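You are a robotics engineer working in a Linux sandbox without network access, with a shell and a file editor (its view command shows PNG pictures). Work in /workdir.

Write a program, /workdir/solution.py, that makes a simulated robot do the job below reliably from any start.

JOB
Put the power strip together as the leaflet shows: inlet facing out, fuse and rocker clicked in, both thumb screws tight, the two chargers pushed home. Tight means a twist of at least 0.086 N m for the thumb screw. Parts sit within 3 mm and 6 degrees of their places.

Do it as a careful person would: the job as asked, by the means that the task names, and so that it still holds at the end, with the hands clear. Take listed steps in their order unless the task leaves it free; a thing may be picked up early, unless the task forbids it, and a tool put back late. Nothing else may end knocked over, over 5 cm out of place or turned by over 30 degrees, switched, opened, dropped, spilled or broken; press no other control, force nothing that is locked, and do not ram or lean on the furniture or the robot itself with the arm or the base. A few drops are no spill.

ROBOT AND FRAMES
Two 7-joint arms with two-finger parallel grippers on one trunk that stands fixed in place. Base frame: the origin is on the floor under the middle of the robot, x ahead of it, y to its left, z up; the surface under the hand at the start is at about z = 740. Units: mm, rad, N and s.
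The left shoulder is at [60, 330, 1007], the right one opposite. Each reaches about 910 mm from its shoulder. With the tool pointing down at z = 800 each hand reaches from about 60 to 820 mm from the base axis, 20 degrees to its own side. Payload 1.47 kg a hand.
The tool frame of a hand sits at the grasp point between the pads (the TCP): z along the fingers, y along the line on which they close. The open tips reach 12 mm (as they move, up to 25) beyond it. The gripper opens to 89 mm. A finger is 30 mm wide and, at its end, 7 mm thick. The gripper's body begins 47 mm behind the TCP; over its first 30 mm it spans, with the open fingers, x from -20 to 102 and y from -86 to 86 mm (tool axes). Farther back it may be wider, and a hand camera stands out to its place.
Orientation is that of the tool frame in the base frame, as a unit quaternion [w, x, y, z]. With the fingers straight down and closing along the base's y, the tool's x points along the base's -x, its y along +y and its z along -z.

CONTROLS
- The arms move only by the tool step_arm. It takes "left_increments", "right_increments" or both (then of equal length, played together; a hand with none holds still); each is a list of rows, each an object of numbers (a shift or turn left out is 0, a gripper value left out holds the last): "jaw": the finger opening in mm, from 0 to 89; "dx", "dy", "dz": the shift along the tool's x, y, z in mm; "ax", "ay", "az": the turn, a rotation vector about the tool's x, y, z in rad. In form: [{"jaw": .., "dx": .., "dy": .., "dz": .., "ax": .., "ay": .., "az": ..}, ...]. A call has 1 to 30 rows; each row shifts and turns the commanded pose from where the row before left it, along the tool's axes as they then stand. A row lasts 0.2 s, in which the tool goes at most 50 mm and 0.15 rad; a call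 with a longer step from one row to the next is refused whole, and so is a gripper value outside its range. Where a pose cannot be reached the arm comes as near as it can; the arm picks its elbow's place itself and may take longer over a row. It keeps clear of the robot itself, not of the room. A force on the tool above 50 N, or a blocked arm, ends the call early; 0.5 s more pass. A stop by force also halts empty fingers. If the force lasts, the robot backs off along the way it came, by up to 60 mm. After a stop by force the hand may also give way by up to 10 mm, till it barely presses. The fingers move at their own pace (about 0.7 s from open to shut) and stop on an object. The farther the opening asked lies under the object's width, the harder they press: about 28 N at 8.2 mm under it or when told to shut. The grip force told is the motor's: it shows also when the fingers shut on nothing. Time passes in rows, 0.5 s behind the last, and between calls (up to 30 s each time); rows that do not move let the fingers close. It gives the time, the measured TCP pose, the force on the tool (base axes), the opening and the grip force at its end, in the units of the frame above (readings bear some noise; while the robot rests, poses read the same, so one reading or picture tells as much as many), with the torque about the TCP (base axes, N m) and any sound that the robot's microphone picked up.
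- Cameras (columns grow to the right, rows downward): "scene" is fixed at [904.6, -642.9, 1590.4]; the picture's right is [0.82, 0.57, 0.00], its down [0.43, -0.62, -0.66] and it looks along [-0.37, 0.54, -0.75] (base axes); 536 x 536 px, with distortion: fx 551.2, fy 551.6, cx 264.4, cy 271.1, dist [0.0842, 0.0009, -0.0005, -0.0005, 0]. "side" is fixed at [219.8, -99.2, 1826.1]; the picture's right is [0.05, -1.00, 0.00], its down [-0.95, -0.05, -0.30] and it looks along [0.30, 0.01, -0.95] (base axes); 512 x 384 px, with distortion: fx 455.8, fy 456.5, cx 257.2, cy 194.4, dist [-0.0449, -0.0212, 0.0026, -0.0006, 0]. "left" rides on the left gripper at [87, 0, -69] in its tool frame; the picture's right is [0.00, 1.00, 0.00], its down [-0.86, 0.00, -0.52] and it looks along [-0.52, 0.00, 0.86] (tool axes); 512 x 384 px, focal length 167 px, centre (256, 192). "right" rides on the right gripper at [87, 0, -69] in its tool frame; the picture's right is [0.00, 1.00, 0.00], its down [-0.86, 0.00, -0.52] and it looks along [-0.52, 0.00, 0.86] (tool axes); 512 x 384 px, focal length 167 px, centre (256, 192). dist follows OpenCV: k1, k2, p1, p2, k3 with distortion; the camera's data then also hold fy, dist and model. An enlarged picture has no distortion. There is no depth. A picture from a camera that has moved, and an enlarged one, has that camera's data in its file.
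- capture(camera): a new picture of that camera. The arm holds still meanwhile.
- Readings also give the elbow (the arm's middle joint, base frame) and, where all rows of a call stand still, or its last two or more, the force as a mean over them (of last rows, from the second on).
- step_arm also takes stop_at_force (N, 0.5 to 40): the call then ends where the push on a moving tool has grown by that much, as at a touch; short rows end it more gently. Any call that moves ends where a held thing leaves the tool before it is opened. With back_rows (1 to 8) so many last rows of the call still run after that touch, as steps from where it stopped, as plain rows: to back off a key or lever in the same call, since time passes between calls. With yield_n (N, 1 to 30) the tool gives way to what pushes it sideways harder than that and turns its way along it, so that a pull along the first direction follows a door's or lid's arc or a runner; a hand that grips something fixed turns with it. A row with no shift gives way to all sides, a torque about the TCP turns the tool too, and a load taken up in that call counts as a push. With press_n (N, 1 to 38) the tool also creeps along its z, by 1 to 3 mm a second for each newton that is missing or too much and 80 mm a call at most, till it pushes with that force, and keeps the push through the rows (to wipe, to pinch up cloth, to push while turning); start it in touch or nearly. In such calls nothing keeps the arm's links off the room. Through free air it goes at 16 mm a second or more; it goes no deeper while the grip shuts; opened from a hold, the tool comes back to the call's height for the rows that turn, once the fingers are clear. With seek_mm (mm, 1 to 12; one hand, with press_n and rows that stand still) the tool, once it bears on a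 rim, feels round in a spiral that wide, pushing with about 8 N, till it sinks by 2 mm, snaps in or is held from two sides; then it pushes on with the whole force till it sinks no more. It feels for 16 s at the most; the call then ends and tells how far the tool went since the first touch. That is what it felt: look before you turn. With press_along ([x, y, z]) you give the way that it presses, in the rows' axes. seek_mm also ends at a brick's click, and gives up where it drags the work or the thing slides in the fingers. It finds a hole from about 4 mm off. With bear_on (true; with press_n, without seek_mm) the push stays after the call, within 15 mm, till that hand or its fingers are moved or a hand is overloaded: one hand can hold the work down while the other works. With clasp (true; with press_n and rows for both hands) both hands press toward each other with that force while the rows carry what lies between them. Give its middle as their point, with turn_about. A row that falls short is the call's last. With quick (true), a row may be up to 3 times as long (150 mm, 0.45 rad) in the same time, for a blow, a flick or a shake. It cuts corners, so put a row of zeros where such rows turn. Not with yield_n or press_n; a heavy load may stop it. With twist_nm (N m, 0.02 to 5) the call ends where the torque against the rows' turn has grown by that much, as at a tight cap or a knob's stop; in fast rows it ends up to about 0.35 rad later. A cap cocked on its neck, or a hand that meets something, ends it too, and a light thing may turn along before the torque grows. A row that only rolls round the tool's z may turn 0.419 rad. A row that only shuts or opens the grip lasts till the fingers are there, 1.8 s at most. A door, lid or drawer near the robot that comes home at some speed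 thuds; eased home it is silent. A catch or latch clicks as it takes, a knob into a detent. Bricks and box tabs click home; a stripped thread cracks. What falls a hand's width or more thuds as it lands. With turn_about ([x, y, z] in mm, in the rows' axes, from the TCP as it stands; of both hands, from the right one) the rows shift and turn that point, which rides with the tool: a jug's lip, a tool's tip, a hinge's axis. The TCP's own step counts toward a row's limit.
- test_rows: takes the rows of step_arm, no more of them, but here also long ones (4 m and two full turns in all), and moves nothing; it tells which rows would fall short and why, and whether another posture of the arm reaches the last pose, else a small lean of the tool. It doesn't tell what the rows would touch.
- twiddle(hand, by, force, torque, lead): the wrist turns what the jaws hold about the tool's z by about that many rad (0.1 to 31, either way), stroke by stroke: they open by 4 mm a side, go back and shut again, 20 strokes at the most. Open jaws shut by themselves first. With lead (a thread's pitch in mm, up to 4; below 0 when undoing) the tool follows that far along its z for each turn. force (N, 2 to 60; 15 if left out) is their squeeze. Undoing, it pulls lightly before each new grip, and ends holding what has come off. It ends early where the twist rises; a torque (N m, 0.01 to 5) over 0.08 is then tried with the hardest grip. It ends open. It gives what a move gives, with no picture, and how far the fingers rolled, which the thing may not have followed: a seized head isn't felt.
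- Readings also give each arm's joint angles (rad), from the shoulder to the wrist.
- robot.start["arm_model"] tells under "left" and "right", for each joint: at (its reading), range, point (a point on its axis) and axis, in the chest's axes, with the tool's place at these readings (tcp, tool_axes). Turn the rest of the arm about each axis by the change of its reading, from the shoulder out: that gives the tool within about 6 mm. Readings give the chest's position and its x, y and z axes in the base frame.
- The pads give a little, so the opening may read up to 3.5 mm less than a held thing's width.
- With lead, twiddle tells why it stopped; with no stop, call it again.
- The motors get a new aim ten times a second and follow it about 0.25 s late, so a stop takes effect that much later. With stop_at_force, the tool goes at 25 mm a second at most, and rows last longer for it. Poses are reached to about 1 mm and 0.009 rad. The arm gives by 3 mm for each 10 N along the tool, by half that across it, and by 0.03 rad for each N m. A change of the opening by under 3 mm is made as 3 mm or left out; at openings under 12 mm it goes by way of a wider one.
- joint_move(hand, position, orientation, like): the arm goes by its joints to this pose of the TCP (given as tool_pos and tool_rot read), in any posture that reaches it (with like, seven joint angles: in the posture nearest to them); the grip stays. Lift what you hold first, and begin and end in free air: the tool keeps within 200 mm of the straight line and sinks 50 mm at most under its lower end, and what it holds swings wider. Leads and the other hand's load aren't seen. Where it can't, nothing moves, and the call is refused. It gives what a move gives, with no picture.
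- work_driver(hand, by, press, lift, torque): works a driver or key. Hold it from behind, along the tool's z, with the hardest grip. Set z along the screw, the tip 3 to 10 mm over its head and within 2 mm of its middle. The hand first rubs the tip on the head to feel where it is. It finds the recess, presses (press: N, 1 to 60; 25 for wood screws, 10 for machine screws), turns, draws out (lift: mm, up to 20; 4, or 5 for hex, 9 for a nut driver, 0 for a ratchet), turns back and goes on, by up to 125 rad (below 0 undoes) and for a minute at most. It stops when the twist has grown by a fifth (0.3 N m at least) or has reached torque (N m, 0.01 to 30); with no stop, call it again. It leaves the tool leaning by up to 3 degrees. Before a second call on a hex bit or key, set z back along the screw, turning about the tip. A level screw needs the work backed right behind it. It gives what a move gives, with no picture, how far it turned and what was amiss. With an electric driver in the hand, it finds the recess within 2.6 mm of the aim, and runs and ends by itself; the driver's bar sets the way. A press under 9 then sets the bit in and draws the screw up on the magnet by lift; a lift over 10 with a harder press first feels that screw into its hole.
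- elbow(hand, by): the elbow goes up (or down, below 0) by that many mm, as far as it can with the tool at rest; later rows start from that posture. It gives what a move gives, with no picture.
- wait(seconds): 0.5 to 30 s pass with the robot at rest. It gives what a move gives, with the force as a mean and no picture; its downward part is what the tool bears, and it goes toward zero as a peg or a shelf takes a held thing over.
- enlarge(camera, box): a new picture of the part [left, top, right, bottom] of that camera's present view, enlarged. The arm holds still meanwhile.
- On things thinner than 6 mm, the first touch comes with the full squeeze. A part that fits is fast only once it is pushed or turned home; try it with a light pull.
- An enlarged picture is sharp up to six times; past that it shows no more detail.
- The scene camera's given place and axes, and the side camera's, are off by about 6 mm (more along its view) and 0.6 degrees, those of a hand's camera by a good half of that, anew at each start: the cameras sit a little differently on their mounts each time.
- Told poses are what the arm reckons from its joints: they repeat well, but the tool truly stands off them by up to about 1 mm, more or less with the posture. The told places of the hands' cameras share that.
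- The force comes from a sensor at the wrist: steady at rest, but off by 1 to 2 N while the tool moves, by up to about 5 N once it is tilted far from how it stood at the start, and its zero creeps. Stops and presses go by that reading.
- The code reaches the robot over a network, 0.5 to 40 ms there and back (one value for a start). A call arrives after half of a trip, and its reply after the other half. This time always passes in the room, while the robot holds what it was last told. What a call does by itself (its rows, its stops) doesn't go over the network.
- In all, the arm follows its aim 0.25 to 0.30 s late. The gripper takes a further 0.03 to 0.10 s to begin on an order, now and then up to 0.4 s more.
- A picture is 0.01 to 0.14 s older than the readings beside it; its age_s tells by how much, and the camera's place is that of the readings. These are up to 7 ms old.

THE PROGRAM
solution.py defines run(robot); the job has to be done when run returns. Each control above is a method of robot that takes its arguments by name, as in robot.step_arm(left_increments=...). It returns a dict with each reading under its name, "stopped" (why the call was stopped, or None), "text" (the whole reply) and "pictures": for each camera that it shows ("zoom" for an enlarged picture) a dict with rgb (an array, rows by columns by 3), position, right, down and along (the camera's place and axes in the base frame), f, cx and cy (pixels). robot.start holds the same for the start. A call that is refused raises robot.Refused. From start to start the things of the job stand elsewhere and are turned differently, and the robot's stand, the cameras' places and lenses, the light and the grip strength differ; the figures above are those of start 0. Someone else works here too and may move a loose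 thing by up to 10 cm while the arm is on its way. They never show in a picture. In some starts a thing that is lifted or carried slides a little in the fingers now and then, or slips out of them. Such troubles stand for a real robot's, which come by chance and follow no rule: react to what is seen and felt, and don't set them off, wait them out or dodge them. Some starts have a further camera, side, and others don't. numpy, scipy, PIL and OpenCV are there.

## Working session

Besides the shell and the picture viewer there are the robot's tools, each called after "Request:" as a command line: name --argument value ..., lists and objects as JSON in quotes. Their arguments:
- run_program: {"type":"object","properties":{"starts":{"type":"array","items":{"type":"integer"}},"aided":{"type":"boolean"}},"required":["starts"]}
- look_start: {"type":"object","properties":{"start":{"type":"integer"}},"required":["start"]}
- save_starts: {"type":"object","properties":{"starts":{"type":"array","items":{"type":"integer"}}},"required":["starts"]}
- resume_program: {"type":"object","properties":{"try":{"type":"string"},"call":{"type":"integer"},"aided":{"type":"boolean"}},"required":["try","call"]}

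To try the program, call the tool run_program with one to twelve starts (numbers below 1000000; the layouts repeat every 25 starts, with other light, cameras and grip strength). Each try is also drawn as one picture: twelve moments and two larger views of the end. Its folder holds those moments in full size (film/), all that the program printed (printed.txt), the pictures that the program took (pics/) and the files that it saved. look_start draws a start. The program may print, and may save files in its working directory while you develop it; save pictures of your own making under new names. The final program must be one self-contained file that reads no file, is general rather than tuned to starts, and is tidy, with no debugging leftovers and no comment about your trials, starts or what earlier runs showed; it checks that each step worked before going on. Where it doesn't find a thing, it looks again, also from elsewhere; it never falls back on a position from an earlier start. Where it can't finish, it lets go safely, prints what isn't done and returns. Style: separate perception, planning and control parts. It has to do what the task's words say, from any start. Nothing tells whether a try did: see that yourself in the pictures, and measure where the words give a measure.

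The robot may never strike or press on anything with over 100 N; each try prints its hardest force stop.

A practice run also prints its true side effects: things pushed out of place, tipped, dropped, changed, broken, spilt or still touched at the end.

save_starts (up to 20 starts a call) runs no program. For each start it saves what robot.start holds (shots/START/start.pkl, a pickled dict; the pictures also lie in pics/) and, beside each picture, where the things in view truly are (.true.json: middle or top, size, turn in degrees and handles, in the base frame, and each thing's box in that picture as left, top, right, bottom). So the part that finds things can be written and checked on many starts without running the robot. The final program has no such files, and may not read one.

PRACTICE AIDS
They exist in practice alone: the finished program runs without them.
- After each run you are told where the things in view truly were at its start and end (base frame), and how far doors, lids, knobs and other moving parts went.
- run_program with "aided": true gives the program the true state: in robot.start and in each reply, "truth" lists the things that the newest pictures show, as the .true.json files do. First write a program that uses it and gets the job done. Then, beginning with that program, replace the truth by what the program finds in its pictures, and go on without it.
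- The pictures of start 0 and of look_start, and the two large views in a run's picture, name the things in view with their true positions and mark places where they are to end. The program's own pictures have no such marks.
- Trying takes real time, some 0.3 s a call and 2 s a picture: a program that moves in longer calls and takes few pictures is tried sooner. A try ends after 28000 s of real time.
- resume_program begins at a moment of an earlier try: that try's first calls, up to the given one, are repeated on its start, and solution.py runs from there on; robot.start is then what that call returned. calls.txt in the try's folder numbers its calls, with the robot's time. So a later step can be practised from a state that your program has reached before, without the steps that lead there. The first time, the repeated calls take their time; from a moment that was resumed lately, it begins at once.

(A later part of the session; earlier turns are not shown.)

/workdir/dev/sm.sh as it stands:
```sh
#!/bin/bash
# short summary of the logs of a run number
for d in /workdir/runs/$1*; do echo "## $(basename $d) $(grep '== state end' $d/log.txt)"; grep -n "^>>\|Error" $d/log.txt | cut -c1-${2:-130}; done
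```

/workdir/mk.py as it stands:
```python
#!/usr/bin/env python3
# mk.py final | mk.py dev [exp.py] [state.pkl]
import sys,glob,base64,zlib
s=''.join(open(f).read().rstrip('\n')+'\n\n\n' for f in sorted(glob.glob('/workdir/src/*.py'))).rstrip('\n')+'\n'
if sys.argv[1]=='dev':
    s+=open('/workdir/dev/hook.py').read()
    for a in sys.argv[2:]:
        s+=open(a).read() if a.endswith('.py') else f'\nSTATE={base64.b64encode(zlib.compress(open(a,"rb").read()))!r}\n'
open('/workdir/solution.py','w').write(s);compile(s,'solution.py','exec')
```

Request:
run_program --starts '[2120,2157,2125,2021,2154,2152,2011,2048,2088,2032,2132,2159]'

```text
start 2120: the program ran to its end; ended at 1203 s after 660 calls; force stops 0; side effects: none; picture: runs/051_start2120/film.png
truly, at the start (base frame, mm): copper earth bar middle [575.0, 140.0, 757.0], turned -90.0 degrees; brass contact rail middle [619.0, 140.0, 758.0], turned -90.0 degrees; brass contact rail middle [759.0, 101.0, 750.0], turned 76.0 degrees; mains inlet middle [426.0, 248.0, 752.0], turned 114.0 degrees; switch block middle [433.0, 35.0, 759.0], turned 79.0 degrees; socket cup middle [768.0, -477.0, 758.0], turned 143.0 degrees; socket cup middle [546.0, -410.0, 758.0], turned -49.0 degrees; socket cup middle [659.0, -369.0, 758.0], turned 16.0 degrees; socket cup middle [450.0, -379.0, 758.0], turned -70.0 degrees; strip cover middle [738.0, -259.0, 756.0], turned -90.0 degrees; cartridge fuse middle [474.0, -80.0, 743.0], turned -113.0 degrees; red rocker middle [489.0, -284.0, 748.0], turned 21.0 degrees; thumb screw middle [418.0, -184.0, 749.0], turned 26.0 degrees; thumb screw middle [649.0, -247.0, 749.0], turned -125.0 degrees; green charger middle [660.0, 153.0, 766.0], turned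 -117.0 degrees; yellow charger middle [436.0, 168.0, 758.0], turned 96.0 degrees
truly, at the end (base frame, mm): copper earth bar middle [585.0, -219.0, 762.0], turned 90.0 degrees; brass contact rail middle [594.0, -219.0, 763.0], turned 90.0 degrees; brass contact rail middle [575.0, -219.0, 763.0], turned 90.0 degrees; mains inlet middle [584.0, -35.0, 765.0], turned -90.0 degrees; switch block middle [584.0, -104.0, 772.0], turned -90.0 degrees; socket cup middle [584.0, -288.0, 771.0], turned -90.0 degrees; socket cup middle [584.0, -150.0, 771.0], turned 90.0 degrees; socket cup middle [584.0, -241.0, 771.0], turned -90.0 degrees; socket cup middle [584.0, -196.0, 771.0], turned 90.0 degrees; strip cover middle [584.0, -180.0, 775.0], turned -90.0 degrees; cartridge fuse middle [585.0, -76.0, 766.0], turned -90.0 degrees; red rocker middle [584.0, -104.0, 793.0], turned -89.0 degrees; thumb screw middle [584.0, -54.0, 792.0], turned 153.0 degrees; thumb screw middle [585.0, -325.0, 792.0], turned 122.0 degrees; green charger middle [583.0, -150.0, 792.0], turned 90.0 degrees; yellow charger middle [583.0, -241.0, 792.0], turned 90.0 degrees

start 2157: the program ran to its end; ended at 1376 s after 749 calls; force stops 0; side effects: none; picture: runs/051_start2157/film.png
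truly, at the start (base frame, mm): copper earth bar middle [722.0, 455.0, 757.0], turned 117.0 degrees; brass contact rail middle [861.0, 234.0, 750.0], turned 94.0 degrees; brass contact rail middle [763.0, 255.0, 758.0], turned -89.0 degrees; mains inlet middle [619.0, 119.0, 752.0], turned 63.0 degrees; switch block middle [527.0, 144.0, 759.0], turned -53.0 degrees; socket cup middle [766.0, -198.0, 758.0], turned -92.0 degrees; socket cup middle [601.0, -91.0, 758.0], turned -177.0 degrees; socket cup middle [608.0, -161.0, 758.0], turned 88.0 degrees; socket cup middle [800.0, -346.0, 758.0], turned 2.0 degrees; strip cover middle [838.0, -48.0, 756.0], turned -88.0 degrees; cartridge fuse middle [548.0, 88.0, 743.0], turned -68.0 degrees; red rocker middle [548.0, -251.0, 748.0], turned 179.0 degrees; thumb screw middle [699.0, 329.0, 757.0], turned -104.0 degrees; thumb screw middle [549.0, 463.0, 749.0], turned -108.0 degrees; green charger middle [533.0, 350.0, 758.0], turned -112.0 degrees; yellow charger middle [573.0, 218.0, 758.0], turned -34.0 degrees
truly, at the end (base frame, mm): copper earth bar middle [685.0, -19.0, 762.0], turned 90.0 degrees; brass contact rail middle [675.0, -19.0, 763.0], turned 90.0 degrees; brass contact rail middle [694.0, -20.0, 763.0], turned -90.0 degrees; mains inlet middle [684.0, 164.0, 765.0], turned -90.0 degrees; switch block middle [684.0, 96.0, 772.0], turned 90.0 degrees; socket cup middle [684.0, -88.0, 771.0], turned -90.0 degrees; socket cup middle [684.0, 50.0, 771.0], turned 90.0 degrees; socket cup middle [684.0, 4.0, 771.0], turned 90.0 degrees; socket cup middle [684.0, -43.0, 771.0], turned 90.0 degrees; strip cover middle [684.0, 20.0, 775.0], turned -90.0 degrees; cartridge fuse middle [685.0, 124.0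, 766.0], turned -90.0 degrees; red rocker middle [684.0, 96.0, 793.0], turned 91.0 degrees; thumb screw middle [684.0, -125.0, 792.0], turned -161.0 degrees; thumb screw middle [684.0, 146.0, 792.0], turned 80.0 degrees; green charger middle [683.0, 50.0, 792.0], turned -90.0 degrees; yellow charger middle [683.0, -43.0, 792.0], turned -90.0 degrees

start 2125: the program ran to its end; ended at 1216 s after 655 calls; force stops 0; side effects: none; picture: runs/051_start2125/film.png
truly, at the start (base frame, mm): copper earth bar middle [568.0, 260.0, 757.0], turned -77.0 degrees; brass contact rail middle [642.0, 316.0, 758.0], turned 81.0 degrees; brass contact rail middle [711.0, 143.0, 750.0], turned 90.0 degrees; mains inlet middle [462.0, -21.0, 752.0], turned -15.0 degrees; switch block middle [437.0, 102.0, 759.0], turned -133.0 degrees; socket cup middle [448.0, -328.0, 758.0], turned -173.0 degrees; socket cup middle [453.0, -236.0, 758.0], turned -161.0 degrees; socket cup middle [459.0, -522.0, 758.0], turned -75.0 degrees; socket cup middle [604.0, -400.0, 758.0], turned -47.0 degrees; strip cover middle [697.0, -137.0, 756.0], turned -86.0 degrees; cartridge fuse middle [426.0, -68.0, 743.0], turned -92.0 degrees; red rocker middle [482.0, -145.0, 748.0], turned -1.0 degrees; thumb screw middle [748.0, 146.0, 749.0], turned -166.0 degrees; thumb screw middle [431.0, -156.0, 749.0], turned 62.0 degrees; green charger middle [821.0, 206.0, 758.0], turned -108.0 degrees; yellow charger middle [467.0, 40.0, 758.0], turned -10.0 degrees
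truly, at the end (base frame, mm): copper earth bar middle [585.0, -119.0, 762.0], turned 90.0 degrees; brass contact rail middle [575.0, -119.0, 763.0], turned 90.0 degrees; brass contact rail middle [594.0, -119.0, 763.0], turned 90.0 degrees; mains inlet middle [584.0, 65.0, 765.0], turned -90.0 degrees; switch block middle [584.0, -4.0, 772.0], turned 90.0 degrees; socket cup middle [584.0, -50.0, 771.0], turned -90.0 degrees; socket cup middle [584.0, -188.0, 771.0], turned 90.0 degrees; socket cup middle [584.0, -142.0, 771.0], turned 90.0 degrees; socket cup middle [585.0, -96.0, 771.0], turned 90.0 degrees; strip cover middle [584.0, -80.0, 775.0], turned -90.0 degrees; cartridge fuse middle [585.0, 24.0, 766.0], turned 90.0 degrees; red rocker middle [584.0, -4.0, 793.0], turned 91.0 degrees; thumb screw middle [585.0, -225.0, 792.0], turned -178.0 degrees; thumb screw middle [584.0, 46.0, 792.0], turned -118.0 degrees; green charger middle [584.0, -50.0, 792.0], turned -90.0 degrees; yellow charger middle [583.0, -142.0, 792.0], turned -90.0 degrees

start 2021: the program ran to its end; ended at 1293 s after 658 calls; force stops 0; side effects: none; picture: runs/051_start2021/film.png
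truly, at the start (base frame, mm): copper earth bar middle [625.0, 290.0, 757.0], turned -90.0 degrees; brass contact rail middle [692.0, 297.0, 758.0], turned -86.0 degrees; brass contact rail middle [654.0, 175.0, 750.0], turned 179.0 degrees; mains inlet middle [807.0, 53.0, 752.0], turned -178.0 degrees; switch block middle [491.0, 49.0, 759.0], turned 105.0 degrees; socket cup middle [585.0, -288.0, 758.0], turned -68.0 degrees; socket cup middle [544.0, -164.0, 758.0], turned 95.0 degrees; socket cup middle [694.0, -293.0, 758.0], turned -10.0 degrees; socket cup middle [537.0, -375.0, 758.0], turned -127.0 degrees; strip cover middle [733.0, -76.0, 756.0], turned -84.0 degrees; cartridge fuse middle [501.0, -82.0, 743.0], turned -111.0 degrees; red rocker middle [563.0, -75.0, 748.0], turned 65.0 degrees; thumb screw middle [500.0, 151.0, 749.0], turned -49.0 degrees; thumb screw middle [579.0, 432.0, 749.0], turned -172.0 degrees; green charger middle [826.0, 231.0, 758.0], turned -113.0 degrees; yellow charger middle [503.0, 404.0, 758.0], turned 53.0 degrees
truly, at the end (base frame, mm): copper earth bar middle [635.0, -70.0, 762.0], turned 90.0 degrees; brass contact rail middle [644.0, -70.0, 763.0], turned -90.0 degrees; brass contact rail middle [625.0, -70.0, 763.0], turned 90.0 degrees; mains inlet middle [634.0, 114.0, 765.0], turned -90.0 degrees; switch block middle [634.0, 45.0, 772.0], turned -90.0 degrees; socket cup middle [634.0, -47.0, 771.0], turned 90.0 degrees; socket cup middle [634.0, -93.0, 771.0], turned -90.0 degrees; socket cup middle [634.0, 0.0, 771.0], turned 90.0 degrees; socket cup middle [634.0, -139.0, 771.0], turned 90.0 degrees; strip cover middle [634.0, -30.0, 775.0], turned -90.0 degrees; cartridge fuse middle [635.0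, 73.0, 766.0], turned 90.0 degrees; red rocker middle [634.0, 45.0, 793.0], turned -90.0 degrees; thumb screw middle [635.0, 95.0, 792.0], turned -119.0 degrees; thumb screw middle [635.0, -176.0, 792.0], turned 179.0 degrees; green charger middle [633.0, 0.0, 792.0], turned 90.0 degrees; yellow charger middle [634.0, -93.0, 792.0], turned 90.0 degrees

start 2154: the program ran to its end; ended at 1302 s after 719 calls; force stops 0; side effects: none; picture: runs/051_start2154/film.png
truly, at the start (base frame, mm): copper earth bar middle [894.0, 163.0, 749.0], turned 159.0 degrees; brass contact rail middle [630.0, 213.0, 758.0], turned 95.0 degrees; brass contact rail middle [692.0, 90.0, 758.0], turned -6.0 degrees; mains inlet middle [561.0, -167.0, 752.0], turned -9.0 degrees; switch block middle [454.0, -186.0, 759.0], turned 14.0 degrees; socket cup middle [526.0, -375.0, 758.0], turned 63.0 degrees; socket cup middle [662.0, -484.0, 758.0], turned 64.0 degrees; socket cup middle [641.0, -344.0, 758.0], turned -117.0 degrees; socket cup middle [610.0, -600.0, 758.0], turned -74.0 degrees; strip cover middle [776.0, -236.0, 756.0], turned -89.0 degrees; cartridge fuse middle [504.0, -78.0, 743.0], turned -69.0 degrees; red rocker middle [508.0, -294.0, 748.0], turned 130.0 degrees; thumb screw middle [725.0, 69.0, 749.0], turned -169.0 degrees; thumb screw middle [453.0, 81.0, 749.0], turned -66.0 degrees; green charger middle [497.0, 151.0, 758.0], turned 8.0 degrees; yellow charger middle [515.0, 3.0, 758.0], turned 54.0 degrees
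truly, at the end (base frame, mm): copper earth bar middle [634.0, -168.0, 762.0], turned 90.0 degrees; brass contact rail middle [625.0, -168.0, 763.0], turned -90.0 degrees; brass contact rail middle [644.0, -168.0, 763.0], turned -90.0 degrees; mains inlet middle [635.0, 16.0, 765.0], turned -90.0 degrees; switch block middle [634.0, -53.0, 772.0], turned -90.0 degrees; socket cup middle [634.0, -191.0, 771.0], turned -90.0 degrees; socket cup middle [634.0, -145.0, 771.0], turned -90.0 degrees; socket cup middle [634.0, -237.0, 771.0], turned -90.0 degrees; socket cup middle [634.0, -99.0, 771.0], turned 90.0 degrees; strip cover middle [634.0, -129.0, 775.0], turned -90.0 degrees; cartridge fuse middle [635.0, -25.0, 766.0], turned 90.0 degrees; red rocker middle [634.0, -53.0, 793.0], turned -90.0 degrees; thumb screw middle [635.0, -274.0, 792.0], turned 136.0 degrees; thumb screw middle [634.0, -3.0, 792.0], turned -132.0 degrees; green charger middle [633.0, -99.0, 792.0], turned 90.0 degrees; yellow charger middle [633.0, -191.0, 792.0], turned -90.0 degrees

start 2152: the program ran to its end; ended at 1211 s after 640 calls; force stops 0; side effects: none; picture: runs/051_start2152/film.png
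truly, at the start (base frame, mm): copper earth bar middle [649.0, 363.0, 757.0], turned -85.0 degrees; brass contact rail middle [731.0, 284.0, 758.0], turned 87.0 degrees; brass contact rail middle [815.0, 278.0, 750.0], turned -94.0 degrees; mains inlet middle [566.0, 44.0, 752.0], turned -97.0 degrees; switch block middle [506.0, 52.0, 759.0], turned -120.0 degrees; socket cup middle [692.0, -346.0, 758.0], turned -16.0 degrees; socket cup middle [736.0, -264.0, 758.0], turned 106.0 degrees; socket cup middle [564.0, -207.0, 758.0], turned -179.0 degrees; socket cup middle [602.0, -382.0, 758.0], turned 27.0 degrees; strip cover middle [751.0, -23.0, 756.0], turned 93.0 degrees; cartridge fuse middle [493.0, -93.0, 743.0], turned -104.0 degrees; red rocker middle [548.0, -290.0, 748.0], turned -69.0 degrees; thumb screw middle [742.0, 168.0, 749.0], turned 39.0 degrees; thumb screw middle [626.0, 469.0, 749.0], turned 62.0 degrees; green charger middle [486.0, 164.0, 758.0], turned 164.0 degrees; yellow charger middle [477.0, 274.0, 758.0], turned 82.0 degrees
truly, at the end (base frame, mm): copper earth bar middle [634.0, -69.0, 762.0], turned 90.0 degrees; brass contact rail middle [644.0, -69.0, 763.0], turned 90.0 degrees; brass contact rail middle [625.0, -69.0, 763.0], turned -90.0 degrees; mains inlet middle [634.0, 114.0, 765.0], turned -90.0 degrees; switch block middle [634.0, 46.0, 772.0], turned 90.0 degrees; socket cup middle [634.0, 0.0, 771.0], turned 90.0 degrees; socket cup middle [634.0, -46.0, 771.0], turned -90.0 degrees; socket cup middle [634.0, -138.0, 771.0], turned 90.0 degrees; socket cup middle [634.0, -92.0, 771.0], turned -90.0 degrees; strip cover middle [634.0, -31.0, 775.0], turned -90.0 degrees; cartridge fuse middle [635.0, 74.0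, 766.0], turned 90.0 degrees; red rocker middle [634.0, 46.0, 793.0], turned -90.0 degrees; thumb screw middle [634.0, -175.0, 792.0], turned -174.0 degrees; thumb screw middle [634.0, 96.0, 792.0], turned 125.0 degrees; green charger middle [634.0, 0.0, 792.0], turned 90.0 degrees; yellow charger middle [634.0, -92.0, 792.0], turned 90.0 degrees

start 2011: the program ran to its end; ended at 1232 s after 651 calls; force stops 0; side effects: none; picture: runs/051_start2011/film.png
truly, at the start (base frame, mm): copper earth bar middle [605.0, 274.0, 757.0], turned 78.0 degrees; brass contact rail middle [745.0, 226.0, 750.0], turned 91.0 degrees; brass contact rail middle [663.0, 190.0, 758.0], turned -90.0 degrees; mains inlet middle [462.0, 62.0, 752.0], turned -173.0 degrees; switch block middle [430.0, -308.0, 759.0], turned -48.0 degrees; socket cup middle [469.0, -218.0, 758.0], turned 111.0 degrees; socket cup middle [711.0, -390.0, 758.0], turned 55.0 degrees; socket cup middle [521.0, -419.0, 758.0], turned 28.0 degrees; socket cup middle [447.0, -476.0, 758.0], turned -157.0 degrees; strip cover middle [683.0, -145.0, 756.0], turned -96.0 degrees; cartridge fuse middle [461.0, -71.0, 743.0], turned -97.0 degrees; red rocker middle [503.0, -5.0, 748.0], turned -144.0 degrees; thumb screw middle [552.0, 331.0, 749.0], turned 160.0 degrees; thumb screw middle [567.0, 62.0, 752.0], turned -162.0 degrees; green charger middle [438.0, 182.0, 758.0], turned 107.0 degrees; yellow charger middle [431.0, 120.0, 758.0], turned 177.0 degrees
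truly, at the end (base frame, mm): copper earth bar middle [585.0, -168.0, 762.0], turned 90.0 degrees; brass contact rail middle [594.0, -168.0, 763.0], turned 90.0 degrees; brass contact rail middle [575.0, -168.0, 763.0], turned 90.0 degrees; mains inlet middle [585.0, 15.0, 765.0], turned -90.0 degrees; switch block middle [584.0, -53.0, 772.0], turned 90.0 degrees; socket cup middle [584.0, -99.0, 771.0], turned -90.0 degrees; socket cup middle [585.0, -145.0, 771.0], turned -90.0 degrees; socket cup middle [585.0, -237.0, 771.0], turned -90.0 degrees; socket cup middle [584.0, -191.0, 771.0], turned 90.0 degrees; strip cover middle [585.0, -130.0, 775.0], turned -90.0 degrees; cartridge fuse middle [585.0, -25.0, 766.0], turned 90.0 degrees; red rocker middle [584.0, -53.0, 793.0], turned 91.0 degrees; thumb screw middle [585.0, -3.0, 792.0], turned 78.0 degrees; thumb screw middle [585.0, -274.0, 792.0], turned -147.0 degrees; green charger middle [584.0, -99.0, 792.0], turned 90.0 degrees; yellow charger middle [584.0, -191.0, 792.0], turned -90.0 degrees

start 2048: the program ran to its end; ended at 1214 s after 644 calls; force stops 0; side effects: none; picture: runs/051_start2048/film.png
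truly, at the start (base frame, mm): copper earth bar middle [588.0, 275.0, 756.0], turned -86.0 degrees; brass contact rail middle [726.0, 146.0, 750.0], turned -97.0 degrees; brass contact rail middle [663.0, 140.0, 758.0], turned -90.0 degrees; mains inlet middle [495.0, -103.0, 752.0], turned 27.0 degrees; switch block middle [748.0, 3.0, 759.0], turned -113.0 degrees; socket cup middle [826.0, -464.0, 758.0], turned -153.0 degrees; socket cup middle [465.0, -503.0, 758.0], turned 78.0 degrees; socket cup middle [616.0, -468.0, 758.0], turned -32.0 degrees; socket cup middle [522.0, -384.0, 758.0], turned 29.0 degrees; strip cover middle [713.0, -204.0, 756.0], turned -96.0 degrees; cartridge fuse middle [432.0, -119.0, 743.0], turned -80.0 degrees; red rocker middle [430.0, -296.0, 748.0], turned 116.0 degrees; thumb screw middle [486.0, -230.0, 749.0], turned 123.0 degrees; thumb screw middle [687.0, 4.0, 749.0], turned -149.0 degrees; green charger middle [406.0, 136.0, 758.0], turned -180.0 degrees; yellow charger middle [459.0, 303.0, 758.0], turned -137.0 degrees
truly, at the end (base frame, mm): copper earth bar middle [584.0, -219.0, 762.0], turned 90.0 degrees; brass contact rail middle [575.0, -219.0, 763.0], turned 90.0 degrees; brass contact rail middle [594.0, -219.0, 763.0], turned 90.0 degrees; mains inlet middle [584.0, -36.0, 765.0], turned -90.0 degrees; switch block middle [584.0, -105.0, 772.0], turned -90.0 degrees; socket cup middle [584.0, -288.0, 771.0], turned -90.0 degrees; socket cup middle [584.0, -243.0, 771.0], turned -90.0 degrees; socket cup middle [584.0, -151.0, 771.0], turned 90.0 degrees; socket cup middle [584.0, -196.0, 771.0], turned 90.0 degrees; strip cover middle [584.0, -180.0, 775.0], turned -90.0 degrees; cartridge fuse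 middle [585.0, -76.0, 766.0], turned 90.0 degrees; red rocker middle [584.0, -105.0, 793.0], turned -89.0 degrees; thumb screw middle [584.0, -54.0, 792.0], turned 163.0 degrees; thumb screw middle [585.0, -325.0, 792.0], turned 156.0 degrees; green charger middle [584.0, -151.0, 791.0], turned -90.0 degrees; yellow charger middle [583.0, -242.0, 792.0], turned -90.0 degrees

start 2088: the program ran to its end; ended at 1470 s after 782 calls; force stops 0; side effects: none; picture: runs/051_start2088/film.png
truly, at the start (base frame, mm): copper earth bar middle [625.0, 290.0, 757.0], turned -90.0 degrees; brass contact rail middle [652.0, 329.0, 758.0], turned 87.0 degrees; brass contact rail middle [686.0, 164.0, 750.0], turned -178.0 degrees; mains inlet middle [483.0, 287.0, 752.0], turned -9.0 degrees; switch block middle [474.0, 351.0, 759.0], turned -48.0 degrees; socket cup middle [529.0, -89.0, 758.0], turned 89.0 degrees; socket cup middle [543.0, -395.0, 758.0], turned -175.0 degrees; socket cup middle [540.0, -268.0, 758.0], turned 108.0 degrees; socket cup middle [689.0, -298.0, 758.0], turned -85.0 degrees; strip cover middle [731.0, -84.0, 756.0], turned -90.0 degrees; cartridge fuse middle [520.0, -30.0, 753.0], turned -90.0 degrees; red rocker middle [520.0, 53.0, 748.0], turned -62.0 degrees; thumb screw middle [534.0, 410.0, 749.0], turned 49.0 degrees; thumb screw middle [776.0, 297.0, 749.0], turned -56.0 degrees; green charger middle [489.0, 126.0, 758.0], turned 70.0 degrees; yellow charger middle [606.0, 475.0, 758.0], turned -114.0 degrees
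truly, at the end (base frame, mm): copper earth bar middle [635.0, -69.0, 762.0], turned 90.0 degrees; brass contact rail middle [644.0, -69.0, 763.0], turned 90.0 degrees; brass contact rail middle [625.0, -69.0, 763.0], turned -90.0 degrees; mains inlet middle [634.0, 114.0, 765.0], turned -90.0 degrees; switch block middle [634.0, 46.0, 772.0], turned 90.0 degrees; socket cup middle [634.0, -93.0, 771.0], turned -90.0 degrees; socket cup middle [634.0, -138.0, 771.0], turned 90.0 degrees; socket cup middle [634.0, 0.0, 771.0], turned -90.0 degrees; socket cup middle [634.0, -46.0, 771.0], turned 90.0 degrees; strip cover middle [634.0, -30.0, 775.0], turned -90.0 degrees; cartridge fuse middle [635.0, 74.0, 766.0], turned -90.0 degrees; red rocker middle [634.0, 46.0, 793.0], turned 90.0 degrees; thumb screw middle [634.0, -175.0, 792.0], turned -104.0 degrees; thumb screw middle [634.0, 96.0, 792.0], turned 97.0 degrees; green charger middle [633.0, 0.0, 792.0], turned 90.0 degrees; yellow charger middle [634.0, -93.0, 791.0], turned 90.0 degrees

start 2032: the program ran to its end; ended at 1286 s after 730 calls; force stops 0; side effects: none; picture: runs/051_start2032/film.png
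truly, at the start (base frame, mm): copper earth bar middle [722.0, 455.0, 757.0], turned 117.0 degrees; brass contact rail middle [861.0, 234.0, 750.0], turned 94.0 degrees; brass contact rail middle [763.0, 255.0, 758.0], turned -89.0 degrees; mains inlet middle [619.0, 119.0, 752.0], turned 63.0 degrees; switch block middle [527.0, 144.0, 759.0], turned -53.0 degrees; socket cup middle [766.0, -198.0, 758.0], turned -92.0 degrees; socket cup middle [601.0, -91.0, 758.0], turned -177.0 degrees; socket cup middle [608.0, -161.0, 758.0], turned 88.0 degrees; socket cup middle [800.0, -346.0, 758.0], turned 2.0 degrees; strip cover middle [838.0, -48.0, 756.0], turned -88.0 degrees; cartridge fuse middle [548.0, 88.0, 743.0], turned -68.0 degrees; red rocker middle [548.0, -251.0, 748.0], turned 179.0 degrees; thumb screw middle [699.0, 329.0, 757.0], turned -104.0 degrees; thumb screw middle [549.0, 463.0, 749.0], turned -108.0 degrees; green charger middle [533.0, 350.0, 758.0], turned -112.0 degrees; yellow charger middle [573.0, 218.0, 758.0], turned -34.0 degrees
truly, at the end (base frame, mm): copper earth bar middle [685.0, -20.0, 762.0], turned 90.0 degrees; brass contact rail middle [675.0, -20.0, 763.0], turned 90.0 degrees; brass contact rail middle [694.0, -20.0, 763.0], turned -90.0 degrees; mains inlet middle [684.0, 164.0, 765.0], turned -90.0 degrees; switch block middle [684.0, 95.0, 772.0], turned 90.0 degrees; socket cup middle [684.0, -88.0, 771.0], turned -90.0 degrees; socket cup middle [684.0, 50.0, 771.0], turned 90.0 degrees; socket cup middle [684.0, 3.0, 771.0], turned 90.0 degrees; socket cup middle [684.0, -43.0, 771.0], turned 90.0 degrees; strip cover middle [684.0, 19.0, 775.0], turned -90.0 degrees; cartridge fuse middle [685.0, 123.0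, 766.0], turned -90.0 degrees; red rocker middle [684.0, 95.0, 793.0], turned -90.0 degrees; thumb screw middle [684.0, -126.0, 792.0], turned -172.0 degrees; thumb screw middle [684.0, 145.0, 792.0], turned -164.0 degrees; green charger middle [683.0, 50.0, 792.0], turned -90.0 degrees; yellow charger middle [684.0, -43.0, 792.0], turned -90.0 degrees

start 2132: the program ran to its end; ended at 1530 s after 848 calls; force stops 0; side effects: none; picture: runs/051_start2132/film.png
truly, at the start (base frame, mm): copper earth bar middle [722.0, 455.0, 757.0], turned 117.0 degrees; brass contact rail middle [861.0, 234.0, 750.0], turned 94.0 degrees; brass contact rail middle [763.0, 255.0, 758.0], turned -89.0 degrees; mains inlet middle [619.0, 119.0, 752.0], turned 63.0 degrees; switch block middle [527.0, 144.0, 759.0], turned -53.0 degrees; socket cup middle [766.0, -197.0, 758.0], turned -92.0 degrees; socket cup middle [601.0, -91.0, 758.0], turned -177.0 degrees; socket cup middle [608.0, -160.0, 758.0], turned 88.0 degrees; socket cup middle [801.0, -346.0, 758.0], turned 2.0 degrees; strip cover middle [838.0, -48.0, 756.0], turned -88.0 degrees; cartridge fuse middle [548.0, 88.0, 743.0], turned -68.0 degrees; red rocker middle [548.0, -251.0, 748.0], turned 179.0 degrees; thumb screw middle [699.0, 330.0, 757.0], turned -104.0 degrees; thumb screw middle [549.0, 463.0, 749.0], turned -108.0 degrees; green charger middle [532.0, 350.0, 758.0], turned -112.0 degrees; yellow charger middle [573.0, 218.0, 758.0], turned -34.0 degrees
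truly, at the end (base frame, mm): copper earth bar middle [684.0, -19.0, 762.0], turned 90.0 degrees; brass contact rail middle [675.0, -19.0, 763.0], turned 90.0 degrees; brass contact rail middle [694.0, -19.0, 763.0], turned -90.0 degrees; mains inlet middle [684.0, 164.0, 765.0], turned -90.0 degrees; switch block middle [685.0, 96.0, 772.0], turned 90.0 degrees; socket cup middle [684.0, -43.0, 771.0], turned 90.0 degrees; socket cup middle [684.0, 49.0, 771.0], turned 90.0 degrees; socket cup middle [685.0, 4.0, 771.0], turned -90.0 degrees; socket cup middle [685.0, -88.0, 771.0], turned 90.0 degrees; strip cover middle [684.0, 19.0, 775.0], turned -90.0 degrees; cartridge fuse middle [685.0, 124.0, 766.0], turned -90.0 degrees; red rocker middle [685.0, 96.0, 793.0], turned 90.0 degrees; thumb screw middle [684.0, -125.0, 792.0], turned -164.0 degrees; thumb screw middle [684.0, 146.0, 792.0], turned -166.0 degrees; green charger middle [684.0, 49.0, 792.0], turned -90.0 degrees; yellow charger middle [683.0, -43.0, 792.0], turned -90.0 degrees

start 2159: the program ran to its end; ended at 1418 s after 810 calls; force stops 0; side effects: none; picture: runs/051_start2159/film.png
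truly, at the start (base frame, mm): copper earth bar middle [675.0, 290.0, 757.0], turned -90.0 degrees; brass contact rail middle [771.0, 437.0, 750.0], turned 164.0 degrees; brass contact rail middle [812.0, 344.0, 756.0], turned 18.0 degrees; mains inlet middle [534.0, 288.0, 752.0], turned 95.0 degrees; switch block middle [602.0, 45.0, 759.0], turned -79.0 degrees; socket cup middle [521.0, -289.0, 758.0], turned 99.0 degrees; socket cup middle [672.0, -276.0, 758.0], turned 120.0 degrees; socket cup middle [525.0, -81.0, 758.0], turned -146.0 degrees; socket cup middle [682.0, -380.0, 758.0], turned -112.0 degrees; strip cover middle [810.0, -28.0, 756.0], turned -87.0 degrees; cartridge fuse middle [581.0, 6.0, 743.0], turned -115.0 degrees; red rocker middle [573.0, 150.0, 748.0], turned 157.0 degrees; thumb screw middle [763.0, 232.0, 757.0], turned -56.0 degrees; thumb screw middle [822.0, 165.0, 749.0], turned 74.0 degrees; green charger middle [514.0, 107.0, 758.0], turned -112.0 degrees; yellow charger middle [559.0, 213.0, 758.0], turned -100.0 degrees
truly, at the end (base frame, mm): copper earth bar middle [685.0, -69.0, 762.0], turned -90.0 degrees; brass contact rail middle [675.0, -69.0, 763.0], turned -90.0 degrees; brass contact rail middle [694.0, -69.0, 763.0], turned 90.0 degrees; mains inlet middle [684.0, 114.0, 765.0], turned -90.0 degrees; switch block middle [684.0, 46.0, 772.0], turned -90.0 degrees; socket cup middle [684.0, -46.0, 771.0], turned -90.0 degrees; socket cup middle [684.0, 0.0, 771.0], turned 90.0 degrees; socket cup middle [684.0, -138.0, 771.0], turned 90.0 degrees; socket cup middle [684.0, -92.0, 771.0], turned 90.0 degrees; strip cover middle [684.0, -30.0, 775.0], turned -90.0 degrees; cartridge fuse middle [684.0,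 74.0, 766.0], turned 90.0 degrees; red rocker middle [684.0, 46.0, 793.0], turned -90.0 degrees; thumb screw middle [684.0, 96.0, 792.0], turned 107.0 degrees; thumb screw middle [684.0, -175.0, 792.0], turned -180.0 degrees; green charger middle [683.0, 0.0, 792.0], turned 90.0 degrees; yellow charger middle [683.0, -92.0, 792.0], turned 90.0 degrees
```

```bash
cd /workdir && dev/sm.sh 051 && ./mk.py final && cp solution.py old/solution_051.py && rm -rf old/src_051 && cp -r src old/src_051 && ls runs/051_start2132/pics | wc -l
```

```text
## 051_start2011 == state end call 649 cpu 220
733:>> The power strip is assembled.
## 051_start2021 == state end call 658 cpu 266
633:>> green charger: the part slipped from the fingers
740:>> The power strip is assembled.
## 051_start2032 == state end call 728 cpu 257
397:>> socket cup: a part isn't where it was
826:>> The power strip is assembled.
## 051_start2048 == state end call 641 cpu 234
732:>> The power strip is assembled.
## 051_start2088 == state end call 780 cpu 340
163:>> rail: the part is fast to something
874:>> The power strip is assembled.
## 051_start2120 == state end call 658 cpu 231
419:>> cover: the part slipped from the fingers
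745:>> The power strip is assembled.
## 051_start2125 == state end call 651 cpu 216
743:>> The power strip is assembled.
## 051_start2132 == state end call 846 cpu 347
378:>> socket cup: the part slipped from the fingers
560:>> cover: a part isn't where it was
648:>> rocker: the rocker can't be set down as it sits in the fingers
877:>> yellow charger: the part slipped from the fingers
956:>> The power strip is assembled.
## 051_start2152 == state end call 638 cpu 208
724:>> The power strip is assembled.
## 051_start2154 == state end call 719 cpu 263
199:>> rail: the part slipped from the fingers
247:>> rail: the part slipped from the fingers
809:>> The power strip is assembled.
## 051_start2157 == state end call 746 cpu 282
538:>> cover: the cover doesn't sit as it should
847:>> The power strip is assembled.
## 051_start2159 == state end call 805 cpu 264
162:>> rail: the part slipped from the fingers
907:>> The power strip is assembled.
798
```

```bash
cd /workdir && sed -n 146,163p runs/051_start2088/log.txt | cut -c1-150; echo; sed -n 512,539p runs/051_start2157/log.txt | cut -c1-160; grep -n "cover" runs/051_start2157/log.txt | sed -n '/>>/,$p' | head -12 | cut -c1-150;  echo; sed -n 628,648p runs/051_start2132/log.txt | cut -c1-150
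```

```text
  misfit [ 0.23  0.09 -0.01  0.02]
== state 1 call 175 cpu 99
STEP 1 rail
 plan rail [651.92 328.   757.74] 27.0s ('left', 'w', 8.5, 'lean', 15, 15, 'cost', 2.83, True, array([-6.39, 23.  , 25.69]))
 plan rail [686.1  163.8  749.93] 1.7s ('left', 'w', 8.5, 'lean', 15, 15, 'cost', 2.56, True, array([-6.39, 23.  , 25.69]))
  #176 t188.8 join l n0 j  [709.5 165.9 826.6] F [ 0.2 -0.1 -0.6] w 88.8 0.0 dq 0.01
  fit#177 follow rail e0.84 c1.00 seen1.00 d [-0.72 -0.05 -0.21] [0.   0.   0.01] at [685.38 163.75 749.73] 
  #178 t191.3 step l n4 j22.5  [709.4 165.7 826.5] F [ 0.2 -0.3 -0.2] w 22.3 0.0 
  #179 t192.1 step l n1 j  [708.4 165.2 826.6] F [ 0.1 -0.2 -0.6] w 22.3 0.0 
  #180 t194.9 step l n11 j {'stop_at_force': 5} [708.2 165.3 775.8] F [ 0.1 -0.2 -0.6] w 22.3 0.0 
  #181 t196.3 step l n2 j0.0  [708.2 165.2 775.8] F [ 0.3 -0.3 -0.4] w 8.7 27.3 
  #182 t197.9 step l n5 j  [708.  165.9 816.3] F [ 0.  -0.1 -1.6] w 8.7 27.6 
  #183 t204.5 step l n30 j {'stop_at_force': 10} [708.3 164.7 779.9] F [ 0.3 -0.1 -0.8] w 8.7 27.7 
  #184 t205.9 step l n4 j {'stop_at_force': 10} [708.6 164.7 776. ] F [-0.7 -0.2  1.4] w 8.7 28.2 
  #185 t207.1 step l n2 j13.7  [708.6 164.5 774.9] F [ 0.1 -0.4 -0.4] w 14.0 0.1 
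  #186 t208.7 step l n5 j  [708.7 164.6 819.5] F [-0.1  0.  -0.6] w 14.0 0.0 
  #187 t211.1 step l n5 j89.0  [708.9 164.5 819.8] F [ 0.3 -0.1 -0.5] w 88.8 0.0 
>> rail: the part is fast to something

  #472 t635.3 step l n4 j0.0  [ 571.7 -125.4  771. ] F [ 0.5 -0.7  0.9] w 58.1 27.5 
  #473 t636.9 step l n5 j  [ 571.9 -125.3  803.6] F [ 0.3 -0.3 -0.8] w 58.1 27.4 
  fit#474 held cover e0.77 c0.87 seen0.68 d [-0.18 -0.03 -0.03] [ 0.01 -0.02  0.07] at [ 573.65 -128.93  789.75] 0.77/0.77/0.68
  #475 t638.6 join l n0 j  [ 571.1 -124.5  843.2] F [-0.1 -0.2 -0.8] w 58.1 27.9 dq 0.02
  #476 t640.4 join l n0 j  [684.3  23.8 845.5] F [ 0.3 -0.1 -0.5] w 58.1 27.2 dq 0.01
  fit#477 held cover e0.77 c0.89 seen0.68 d [-0.06 -0.04  0.04] [-0.04 -0.01  0.01] at [684.45  20.   831.78] 0.77/0.77/0.48
  #478 t642.8 step l n4 j {'stop_at_force': 5} [684.7  24.1 825.6] F [ 0.  -0.2 -0.8] w 58.1 27.8 
  fit#479 held cover e0.76 c0.88 seen0.68 d [-0.03 -0.03  0.01] [ 0.01 -0.01  0.02] at [684.39  19.99 811.75] 0.76/0.76/0.59
  #480 t646.4 step l n10 j {'stop_at_force': 3.5} [683.9  26.1 814.9] F [ 0.  -0.2 -0.6] w 58.1 28.2 
  #481 t649.6 step l n13 j {'stop_at_force': 3.5} [684.8  25.9 799.3] F [ 0.4 -0.2 -0.8] w 58.1 28.0 
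  #482 t650.7 step l n3 j {'stop_at_force': 3.5} [684.6  23.8 797.2] F [ 0.4 -0.1 -0.8] w 58.1 27.9 
  #483 t652.7 step l n9 j {'stop_at_force': 3.5} [684.8  23.7 793.3] F [ 0.3 -0.3  0.2] w 58.1 27.9  stopped in row 7 (left hand): force
  high 3.16
  #484 t670.1 step l n2 j {'press_n': 8, 'seek_mm': 3, 'press_along': [0.25, -0.0, 0.97]} [684.3  24.2 789.9] F [5.3 1.6 9.6] w 58.1 27.3  the left tool went si
  high -0.16
  #485 t672.1 step l n2 j63.1  [684.4  24.1 790.1] F [ 0.1 -0.3  0.4] w 63.1 0.0 
  #486 t673.9 step l n6 j  [679.4  22.3 830.4] F [ 0.4 -0.7  0.5] w 63.1 0.1 
  #487 t675.2 step l n3 j89.0  [679.4  22.2 830.4] F [ 0.3 -0.6  0.5] w 88.9 0.0 
  fit#488 inspect cover e0.92 c0.99 seen0.83 d [-3.53  0.14  1.91] [-0.13 -3.93  0.25] at [680.82  20.04 777.9 ] 0.76/0.80/0.92
  misfit [-0.14 -3.53  2.31  3.94]
  #489 t677.4 join l n0 j  [677.1  14.2 873.8] F [ 0.1 -0.4  0.8] w 88.9 0.1 dq 0.00
  fit#490 inspect cover e0.94 c0.90 seen0.78 d [-3.26 -0.72  3.75] [ 0.02 -5.2   0.24] at [681.08  19.18 779.74] 0.48/0.57/0.94
  misfit [ 0.72 -3.26  3.75  5.21]
  #491 t681.0 join l n0 j  [676.6  25.  876.3] F [ 0.4 -0.2  0.3] w 88.9 0.1 dq 0.03
  fit#492 inspect cover e0.93 c0.93 seen0.80 d [-3.16  0.49  2.28] [ 0.04 -4.93  0.16] at [681.19  20.4  778.27] 0.52/0.59/0.93
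  misfit [-0.5  -3.16  2.34  4.93]
>> cover: the cover doesn't sit as it should
  #493 t683.2 step l n4 j  [677.1  24.6 905.1] F [ 0.  -0.3  0.3] w 88.9 0.1 
538:>> cover: the cover doesn't sit as it should
541:  fit#499 rescan cover e0.96 c0.99 seen1.00 d [-0.32 -0.49 -0.76] [-0.14  1.39  0.08] at [680.87  19.91 777.51] 
547:  fit#503 study cover e0.96 c0.99 seen0.90 d [0.63 0.22 0.68] [ 0.07 -1.65  0.11] at [681.5   20.13 778.2 ] 
548:  fit#505 study cover e0.94 c0.90 seen0.93 d [0.63 0.22 0.68] [ 0.07 -1.65  0.11] at [681.5   20.13 778.2 ] 
549:  fit#507 study cover e0.96 c0.98 seen0.89 d [0.63 0.22 0.68] [ 0.07 -1.65  0.11] at [681.5   20.13 778.2 ] 
550:  STUDIED cover s0.92 kept True [681.5   20.13 778.2 ] -90 5 30s
552:STEP 10 cover
553: plan cover [681.5   20.13 778.2 ] 0.1s ('left', 'w', 58.0, 'lean', 16, 15, 'cost', 1.77, True, array([ 0.  ,  0.  , 14.67]))
555:  fit#509 tight cover e0.94 c0.99 seen0.85 d [-0.97  0.46 -0.51] [ 0.   -0.    0.09] at [680.53  20.59 777.68] 
561:  fit#515 held cover e0.90 c0.95 seen0.47 d [0.06 0.03 0.  ] [ 0.08  0.01 -0.06] at [681.69  20.35 833.3 ] 0.90/0.90/0.90
563:  fit#517 held cover e0.88 c0.95 seen0.47 d [-0.04  0.07  0.02] [ 0.07  0.   -0.01] at [684.22  19.24 831.2 ] 0.88/0.88/0.88
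565:  fit#519 held cover e0.88 c0.92 seen0.47 d [ 0.05 -0.05  0.01] [-0.07  0.    0.02] at [684.51  19.76 811.09] 0.88/0.88/0.88

  #575 t789.0 step r n13 j {'stop_at_force': 3.5} [685.9  17.8 798.8] F [ 0.   0.3 -1.6] w 58.0 28.5 
  #576 t790.1 step r n3 j {'stop_at_force': 3.5} [685.7  15.6 796.5] F [ 0.1  0.5 -2. ] w 58.0 27.7 
  #577 t792.6 step r n9 j {'stop_at_force': 3.5} [686.2  15.6 789.8] F [-0.8 -0.3 -0.1] w 58.0 27.6  stopped in row 9 (right hand): force
  high 0.33
  #578 t793.8 step r n2 j63.0  [685.4  15.2 789.6] F [ 0.1  0.3 -0.6] w 62.4 0.0 
  #579 t795.6 step r n6 j  [685.7  15.4 840.5] F [ 0.2  0.5 -0.5] w 62.4 0.0 
  #580 t797.2 step r n3 j89.0  [685.7  15.5 840.5] F [ 0.3  0.6 -0.6] w 88.5 0.1 
  fit#581 inspect cover e0.95 c0.99 seen0.81 d [ 0.34 -0.09 -0.  ] [ 0.04  0.   -0.17] at [686.18  20.63 775.46] 0.95/0.95/0.96
  misfit [0.09 0.34 0.1  0.17]
== state 11 call 581 cpu 250
STEP 11 rocker
 plan rocker [ 548.12 -250.1   747.8 ] 4.1s ('right', 'w', 18.0, 'lean', 15, 15, 'cost', 3.34, True, array([ 0.  ,  0.  , 28.44]))
  #582 t804.1 join r n0 j  [ 548.3 -242.4  825.8] F [ 0.1  0.5 -0.4] w 88.5 0.0 dq 0.02
  fit#583 follow rocker e0.85 c1.00 seen1.00 d [ 0.76 -1.03  0.42] [ 0.03  0.   -0.47] at [ 548.88 -251.12  748.22] 
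  #584 t806.1 step r n4 j32.0  [ 548.4 -242.3  825.6] F [ 0.2  0.4 -0.5] w 32.5 0.1 
  #585 t806.9 step r n1 j  [ 548.9 -243.6  825.7] F [ 0.3  0.6 -0.5] w 32.5 0.0 
  #586 t809.5 step r n10 j {'stop_at_force': 5} [ 548.7 -243.2  775.5] F [ 0.2  0.5 -0.7] w 32.5 0.1 
  #587 t810.8 step r n3 j0.0  [ 548.7 -243.2  775.5] F [ 0.   0.4 -0.5] w 17.9 28.1 
  #588 t812.2 step r n4 j  [ 548.4 -243.8  805.5] F [ 0.2  0.6 -0.9] w 17.9 28.0 
  fit#589 held rocker e0.85 c1.00 seen0.50 d [ 0.97 -0.16 -2.02] [ -0.16 -25.05   0.12] at [ 548.52 -251.53  780.24] 0.72/0.85
>> rocker: the rocker can't be set down as it sits in the fingers
```

```bash
cd /workdir && grep -h -B2 -A3 "seek_mm" runs/0[345]*/log.txt | grep -v "high\|TRUE\|fit#" | cut -c1-330 | sed 's/{.*}//' | head -70
```

```text
  #313 t321.4 step l n7 j  [684.3 166.1 802.1] F [0.6 0.2 0.8] w 25.9 28.3  stopped in row 4 (left hand): force
  #314 t324.9 step l n2 j  [684.8 164.7 796.1] F [0.7 0.3 1. ] w 25.9 27.6  the left tool went since the first touch: [-0.1, -0.9, -6.2] stopped in row 2 (left hand): it sank and bears again, or is held from two sides
  #315 t325.9 step l n2 j30.9  [684.8 164.7 796. ] F [0.2 0.2 0.6] w 30.7 0.1 
  #316 t327.5 step l n5 j  [684.5 164.6 840.8] F [-0.2  0.4  0.4] w 30.7 0.1 
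--
  #449 t533.3 step l n9 j  [687.6  23.8 793.8] F [0.  0.2 0.6] w 57.9 27.8  stopped in row 8 (left hand): force
  #450 t546.1 step l n2 j  [684.5  22.8 791.1] F [-1.4  0.6  1.3] w 58.4 27.7  the left tool went since the first touch: [-3.0, -1.0, -2.7] stopped in row 2 (left hand): it sank and bears again, or is held from two sides
  #451 t547.3 step l n2 j63.4  [684.5  22.8 791.1] F [0.1 0.  0.6] w 63.7 0.1 
  #452 t549.1 step l n6 j  [684.8  22.8 840.8] F [0.1 0.2 0. ] w 63.7 0.1 
--
  #405 t470.3 step r n8 j  [ 584.  -194.5  796.6] F [-0.2 -1.2  0.5] w 44.0 27.6  stopped in row 3 (right hand): force
  #406 t475.7 step r n2 j  [ 584.  -190.7  789.7] F [-0.3 -0.9 -0.1] w 44.0 27.5  the right tool went since the first touch: [-0.1, 3.5, -6.8] stopped in row 2 (right hand): it sank and bears again, or is held from two sides
  #407 t476.9 step r n2 j49.0  [ 584.3 -190.7  789.7] F [-0.2 -1.  -0.4] w 49.2 0.0 
  #408 t478.7 step r n6 j  [ 584.4 -190.9  837.2] F [-0.1 -0.9 -0.5] w 49.2 0.1 
--
  #471 t576.0 step l n12 j  [584.3 -54.  825.2] F [0.1 0.2 1. ] w 18.1 27.6  stopped in row 9 (left hand): force
  #472 t593.7 step l n2 j  [587.4 -53.4 819.8] F [-4.4  0.9  9.9] w 18.1 28.1  the left tool went since the first touch: [2.2, 0.4, -0.2]
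  #473 t596.0 step l n2 j23.1  [587.  -53.2 820.2] F [0.1 0.  0.2] w 22.9 0.2 
  #474 t597.5 step l n5 j  [587.7 -52.4 859.1] F [0.  0.  0.5] w 22.9 0.0 
--
  #654 t1135.9 step r n25 j  [ 584.5 -209.2  837.2] F [ 0.3 -1.2  0.2] w 35.9 27.9  stopped in row 21 (right hand): force
  #655 t1140.3 step r n2 j  [ 583.  -212.4  831.5] F [ 0.7 -1.4  1.2] w 35.9 27.6  the right tool went since the first touch: [-1.8, -3.1, -5.5] stopped in row 2 (right hand): it sank and bears again, or is held from two sides
  #656 t1141.5 step r n2 j40.9  [ 583.  -212.4  831.6] F [ 0.1 -1.3 -0.4] w 40.7 0.1 
  #657 t1143.3 step r n6 j  [ 582.8 -211.7  883.6] F [ 0.  -1.4 -0.6] w 40.7 0.1 
--
  #191 t179.5 step r n8 j  [425.7 -95.2 791.8] F [ 0.8  0.4 -0.3] w 8.8 27.9  stopped in row 6 (right hand): force
  #192 t186.6 step r n2 j  [423.6 -97.  788.3] F [1.3 0.5 0.6] w 8.8 28.1  the right tool went since the first touch: [-2.2, -1.7, -0.1] stopped in row 2 (right hand): it sank and bears again, or is held from two sides
  #193 t187.7 step r n2 j13.8  [423.6 -97.  788.3] F [ 0.5 -0.2  0.3] w 14.0 0.1 
  #194 t189.3 step r n5 j  [423.5 -97.1 833.5] F [ 0.3 -0.2  0.2] w 14.0 0.1 
--
  #371 t470.9 step r n8 j  [ 434.6 -144.5  796.5] F [0.3 0.3 0.7] w 44.0 28.1  stopped in row 3 (right hand): force
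  #372 t475.7 step r n2 j  [ 434.3 -140.7  789.4] F [0.1 0.  0.6] w 44.0 27.9  the right tool went since the first touch: [-0.7, 3.5, -6.9] stopped in row 2 (right hand): it sank and bears again, or is held from two sides
  #373 t476.9 step r n2 j49.0  [ 434.4 -140.7  789.4] F [0.5 0.3 0. ] w 49.2 0.0 
  #374 t478.6 step r n6 j  [ 433.8 -140.3  836.7] F [ 0.4  0.2 -0.2] w 49.2 0.0 
--
  #490 t632.5 step r n9 j  [434.8 -89.8 793.1] F [ 1.  -0.8 -1.1] w 58.0 27.9  stopped in row 5 (right hand): force
  #491 t642.3 step r n2 j  [433.3 -88.6 789.4] F [ 0.8 -0.4  0.3] w 58.0 28.1  the right tool went since the first touch: [-1.7, 1.0, -4.1] stopped in row 2 (right hand): it sank and bears again, or is held from two sides
  #492 t643.5 step r n2 j63.0  [433.3 -88.6 789.4] F [ 0.7 -0.7 -0.7] w 62.4 0.2 
  #493 t645.3 step r n6 j  [433.2 -88.5 839.8] F [ 0.6 -0.7 -0.9] w 62.4 0.0 
--
  #182 t138.7 step l n8 j  [694.9   5.1 792. ] F [-1.   0.2 -0.9] w 8.8 27.8  stopped in row 4 (left hand): force
  #183 t147.1 step l n2 j  [692.3   5.2 788. ] F [-0.1  0.5  0.3] w 8.8 27.8  the left tool went since the first touch: [-2.9, 0.4, -4.4] stopped in row 2 (left hand): it sank and bears again, or is held from two sides
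  #184 t148.2 step l n2 j13.8  [692.3   5.2 788. ] F [-0.1  0.3  0. ] w 13.9 0.1 
  #185 t149.7 step l n5 j  [691.7   5.9 832.5] F [ 0.1  0.5 -0.4] w 13.9 0.0 
--
  #257 t254.8 step l n20 j  [685.5  96.2 803.1] F [-0.3 -0.5  0.2] w 22.1 28.0  stopped in row 17 (left hand): force
  #258 t272.1 step l n2 j  [685.5  97.8 798.1] F [ 2.1 -2.4  3.6] w 22.1 28.6  the left tool went since the first touch: [-0.5, 1.9, 0.1]
  #259 t273.6 step l n2 j27.1  [685.4  97.8 798. ] F [ 0.  -0.4  0. ] w 26.9 0.1 
  #260 t275.2 step l n5 j  [684.  100.1 839.3] F [-0.3 -0.2  0. ] w 26.9 0.1 
--
  #460 t573.7 step r n8 j  [686.4 -58.3 801.2] F [-0.1 -0.5  0.2] w 43.9 27.9  stopped in row 4 (right hand): force
  #461 t578.5 step r n2 j  [685.8 -54.7 794.1] F [-0.3 -0.7 -0.6] w 43.9 27.7  the right tool went since the first touch: [-0.7, 3.1, -7.0] stopped in row 2 (right hand): it sank and bears again, or is held from two sides
  #462 t579.4 step r n2 j48.9  [685.8 -54.7 794. ] F [-0.4 -0.4 -0.7] w 48.3 0.0 
  #463 t581.1 step r n6 j  [686.1 -54.2 840.7] F [-0.2 -0.5 -0.9] w 48.3 0.0 
--
  #161 t94.8 step l n20 j  [685.7  96.3 801.5] F [ 0.3  0.  -0.2] w 22.1 28.2  stopped in row 17 (left hand): force
  #162 t112.1 step l n2 j  [686.   97.4 797. ] F [-2.  -2.2  7.2] w 22.1 27.8  the left tool went since the first touch: [0.0, 1.1, 0.0]
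  #163 t113.7 step l n2 j27.1  [685.9  97.4 797. ] F [ 0.1  0.1 -0.3] w 26.9 0.1 
  #164 t115.2 step l n5 j  [685.2 100.9 835.3] F [-0.4  0.  -0.8] w 26.9 0.0 
--
  #253 t225.3 step r n8 j  [ 535.5 -245.2  795.7] F [-0.2 -0.4  1. ] w 43.9 27.5  stopped in row 3 (right hand): force
  #254 t230.1 step r n2 j  [ 535.5 -242.6  788.7] F [-0.1  0.   0.3] w 43.9 27.8  the right tool went since the first touch: [-0.3, 2.2, -6.9] stopped in row 2 (right hand): it sank and bears again, or is held from two sides
  #255 t231.2 step r n2 j48.9  [ 535.5 -242.5  788.7] F [0.1 0.  0.1] w 48.3 0.0 
  #256 t233.0 step r n6 j  [ 535.9 -243.1  837.4] F [ 0.  -0.1 -0.1] w 48.3 0.0 
--
  #220 t191.4 step r n30 j  [535.1 -99.2 796.5] F [-0.3  0.2 -0.4] w 44.1 27.9  stopped in row 28 (right hand): force
  #221 t209.2 step r n2 j  [533.7 -97.9 789.2] F [ 2.7 -4.8  3.2] w 44.1 28.1  the right tool went since the first touch: [-1.5, 0.9, 0.3]
  #222 t210.6 step r n2 j49.1  [533.3 -97.9 789.1] F [ 0.  -0.1 -0.4] w 49.0 0.1 
  #223 t212.3 step r n6 j  [530.7 -93.9 834.6] F [-0.1  0.1 -0.5] w 49.0 0.0 
--
```

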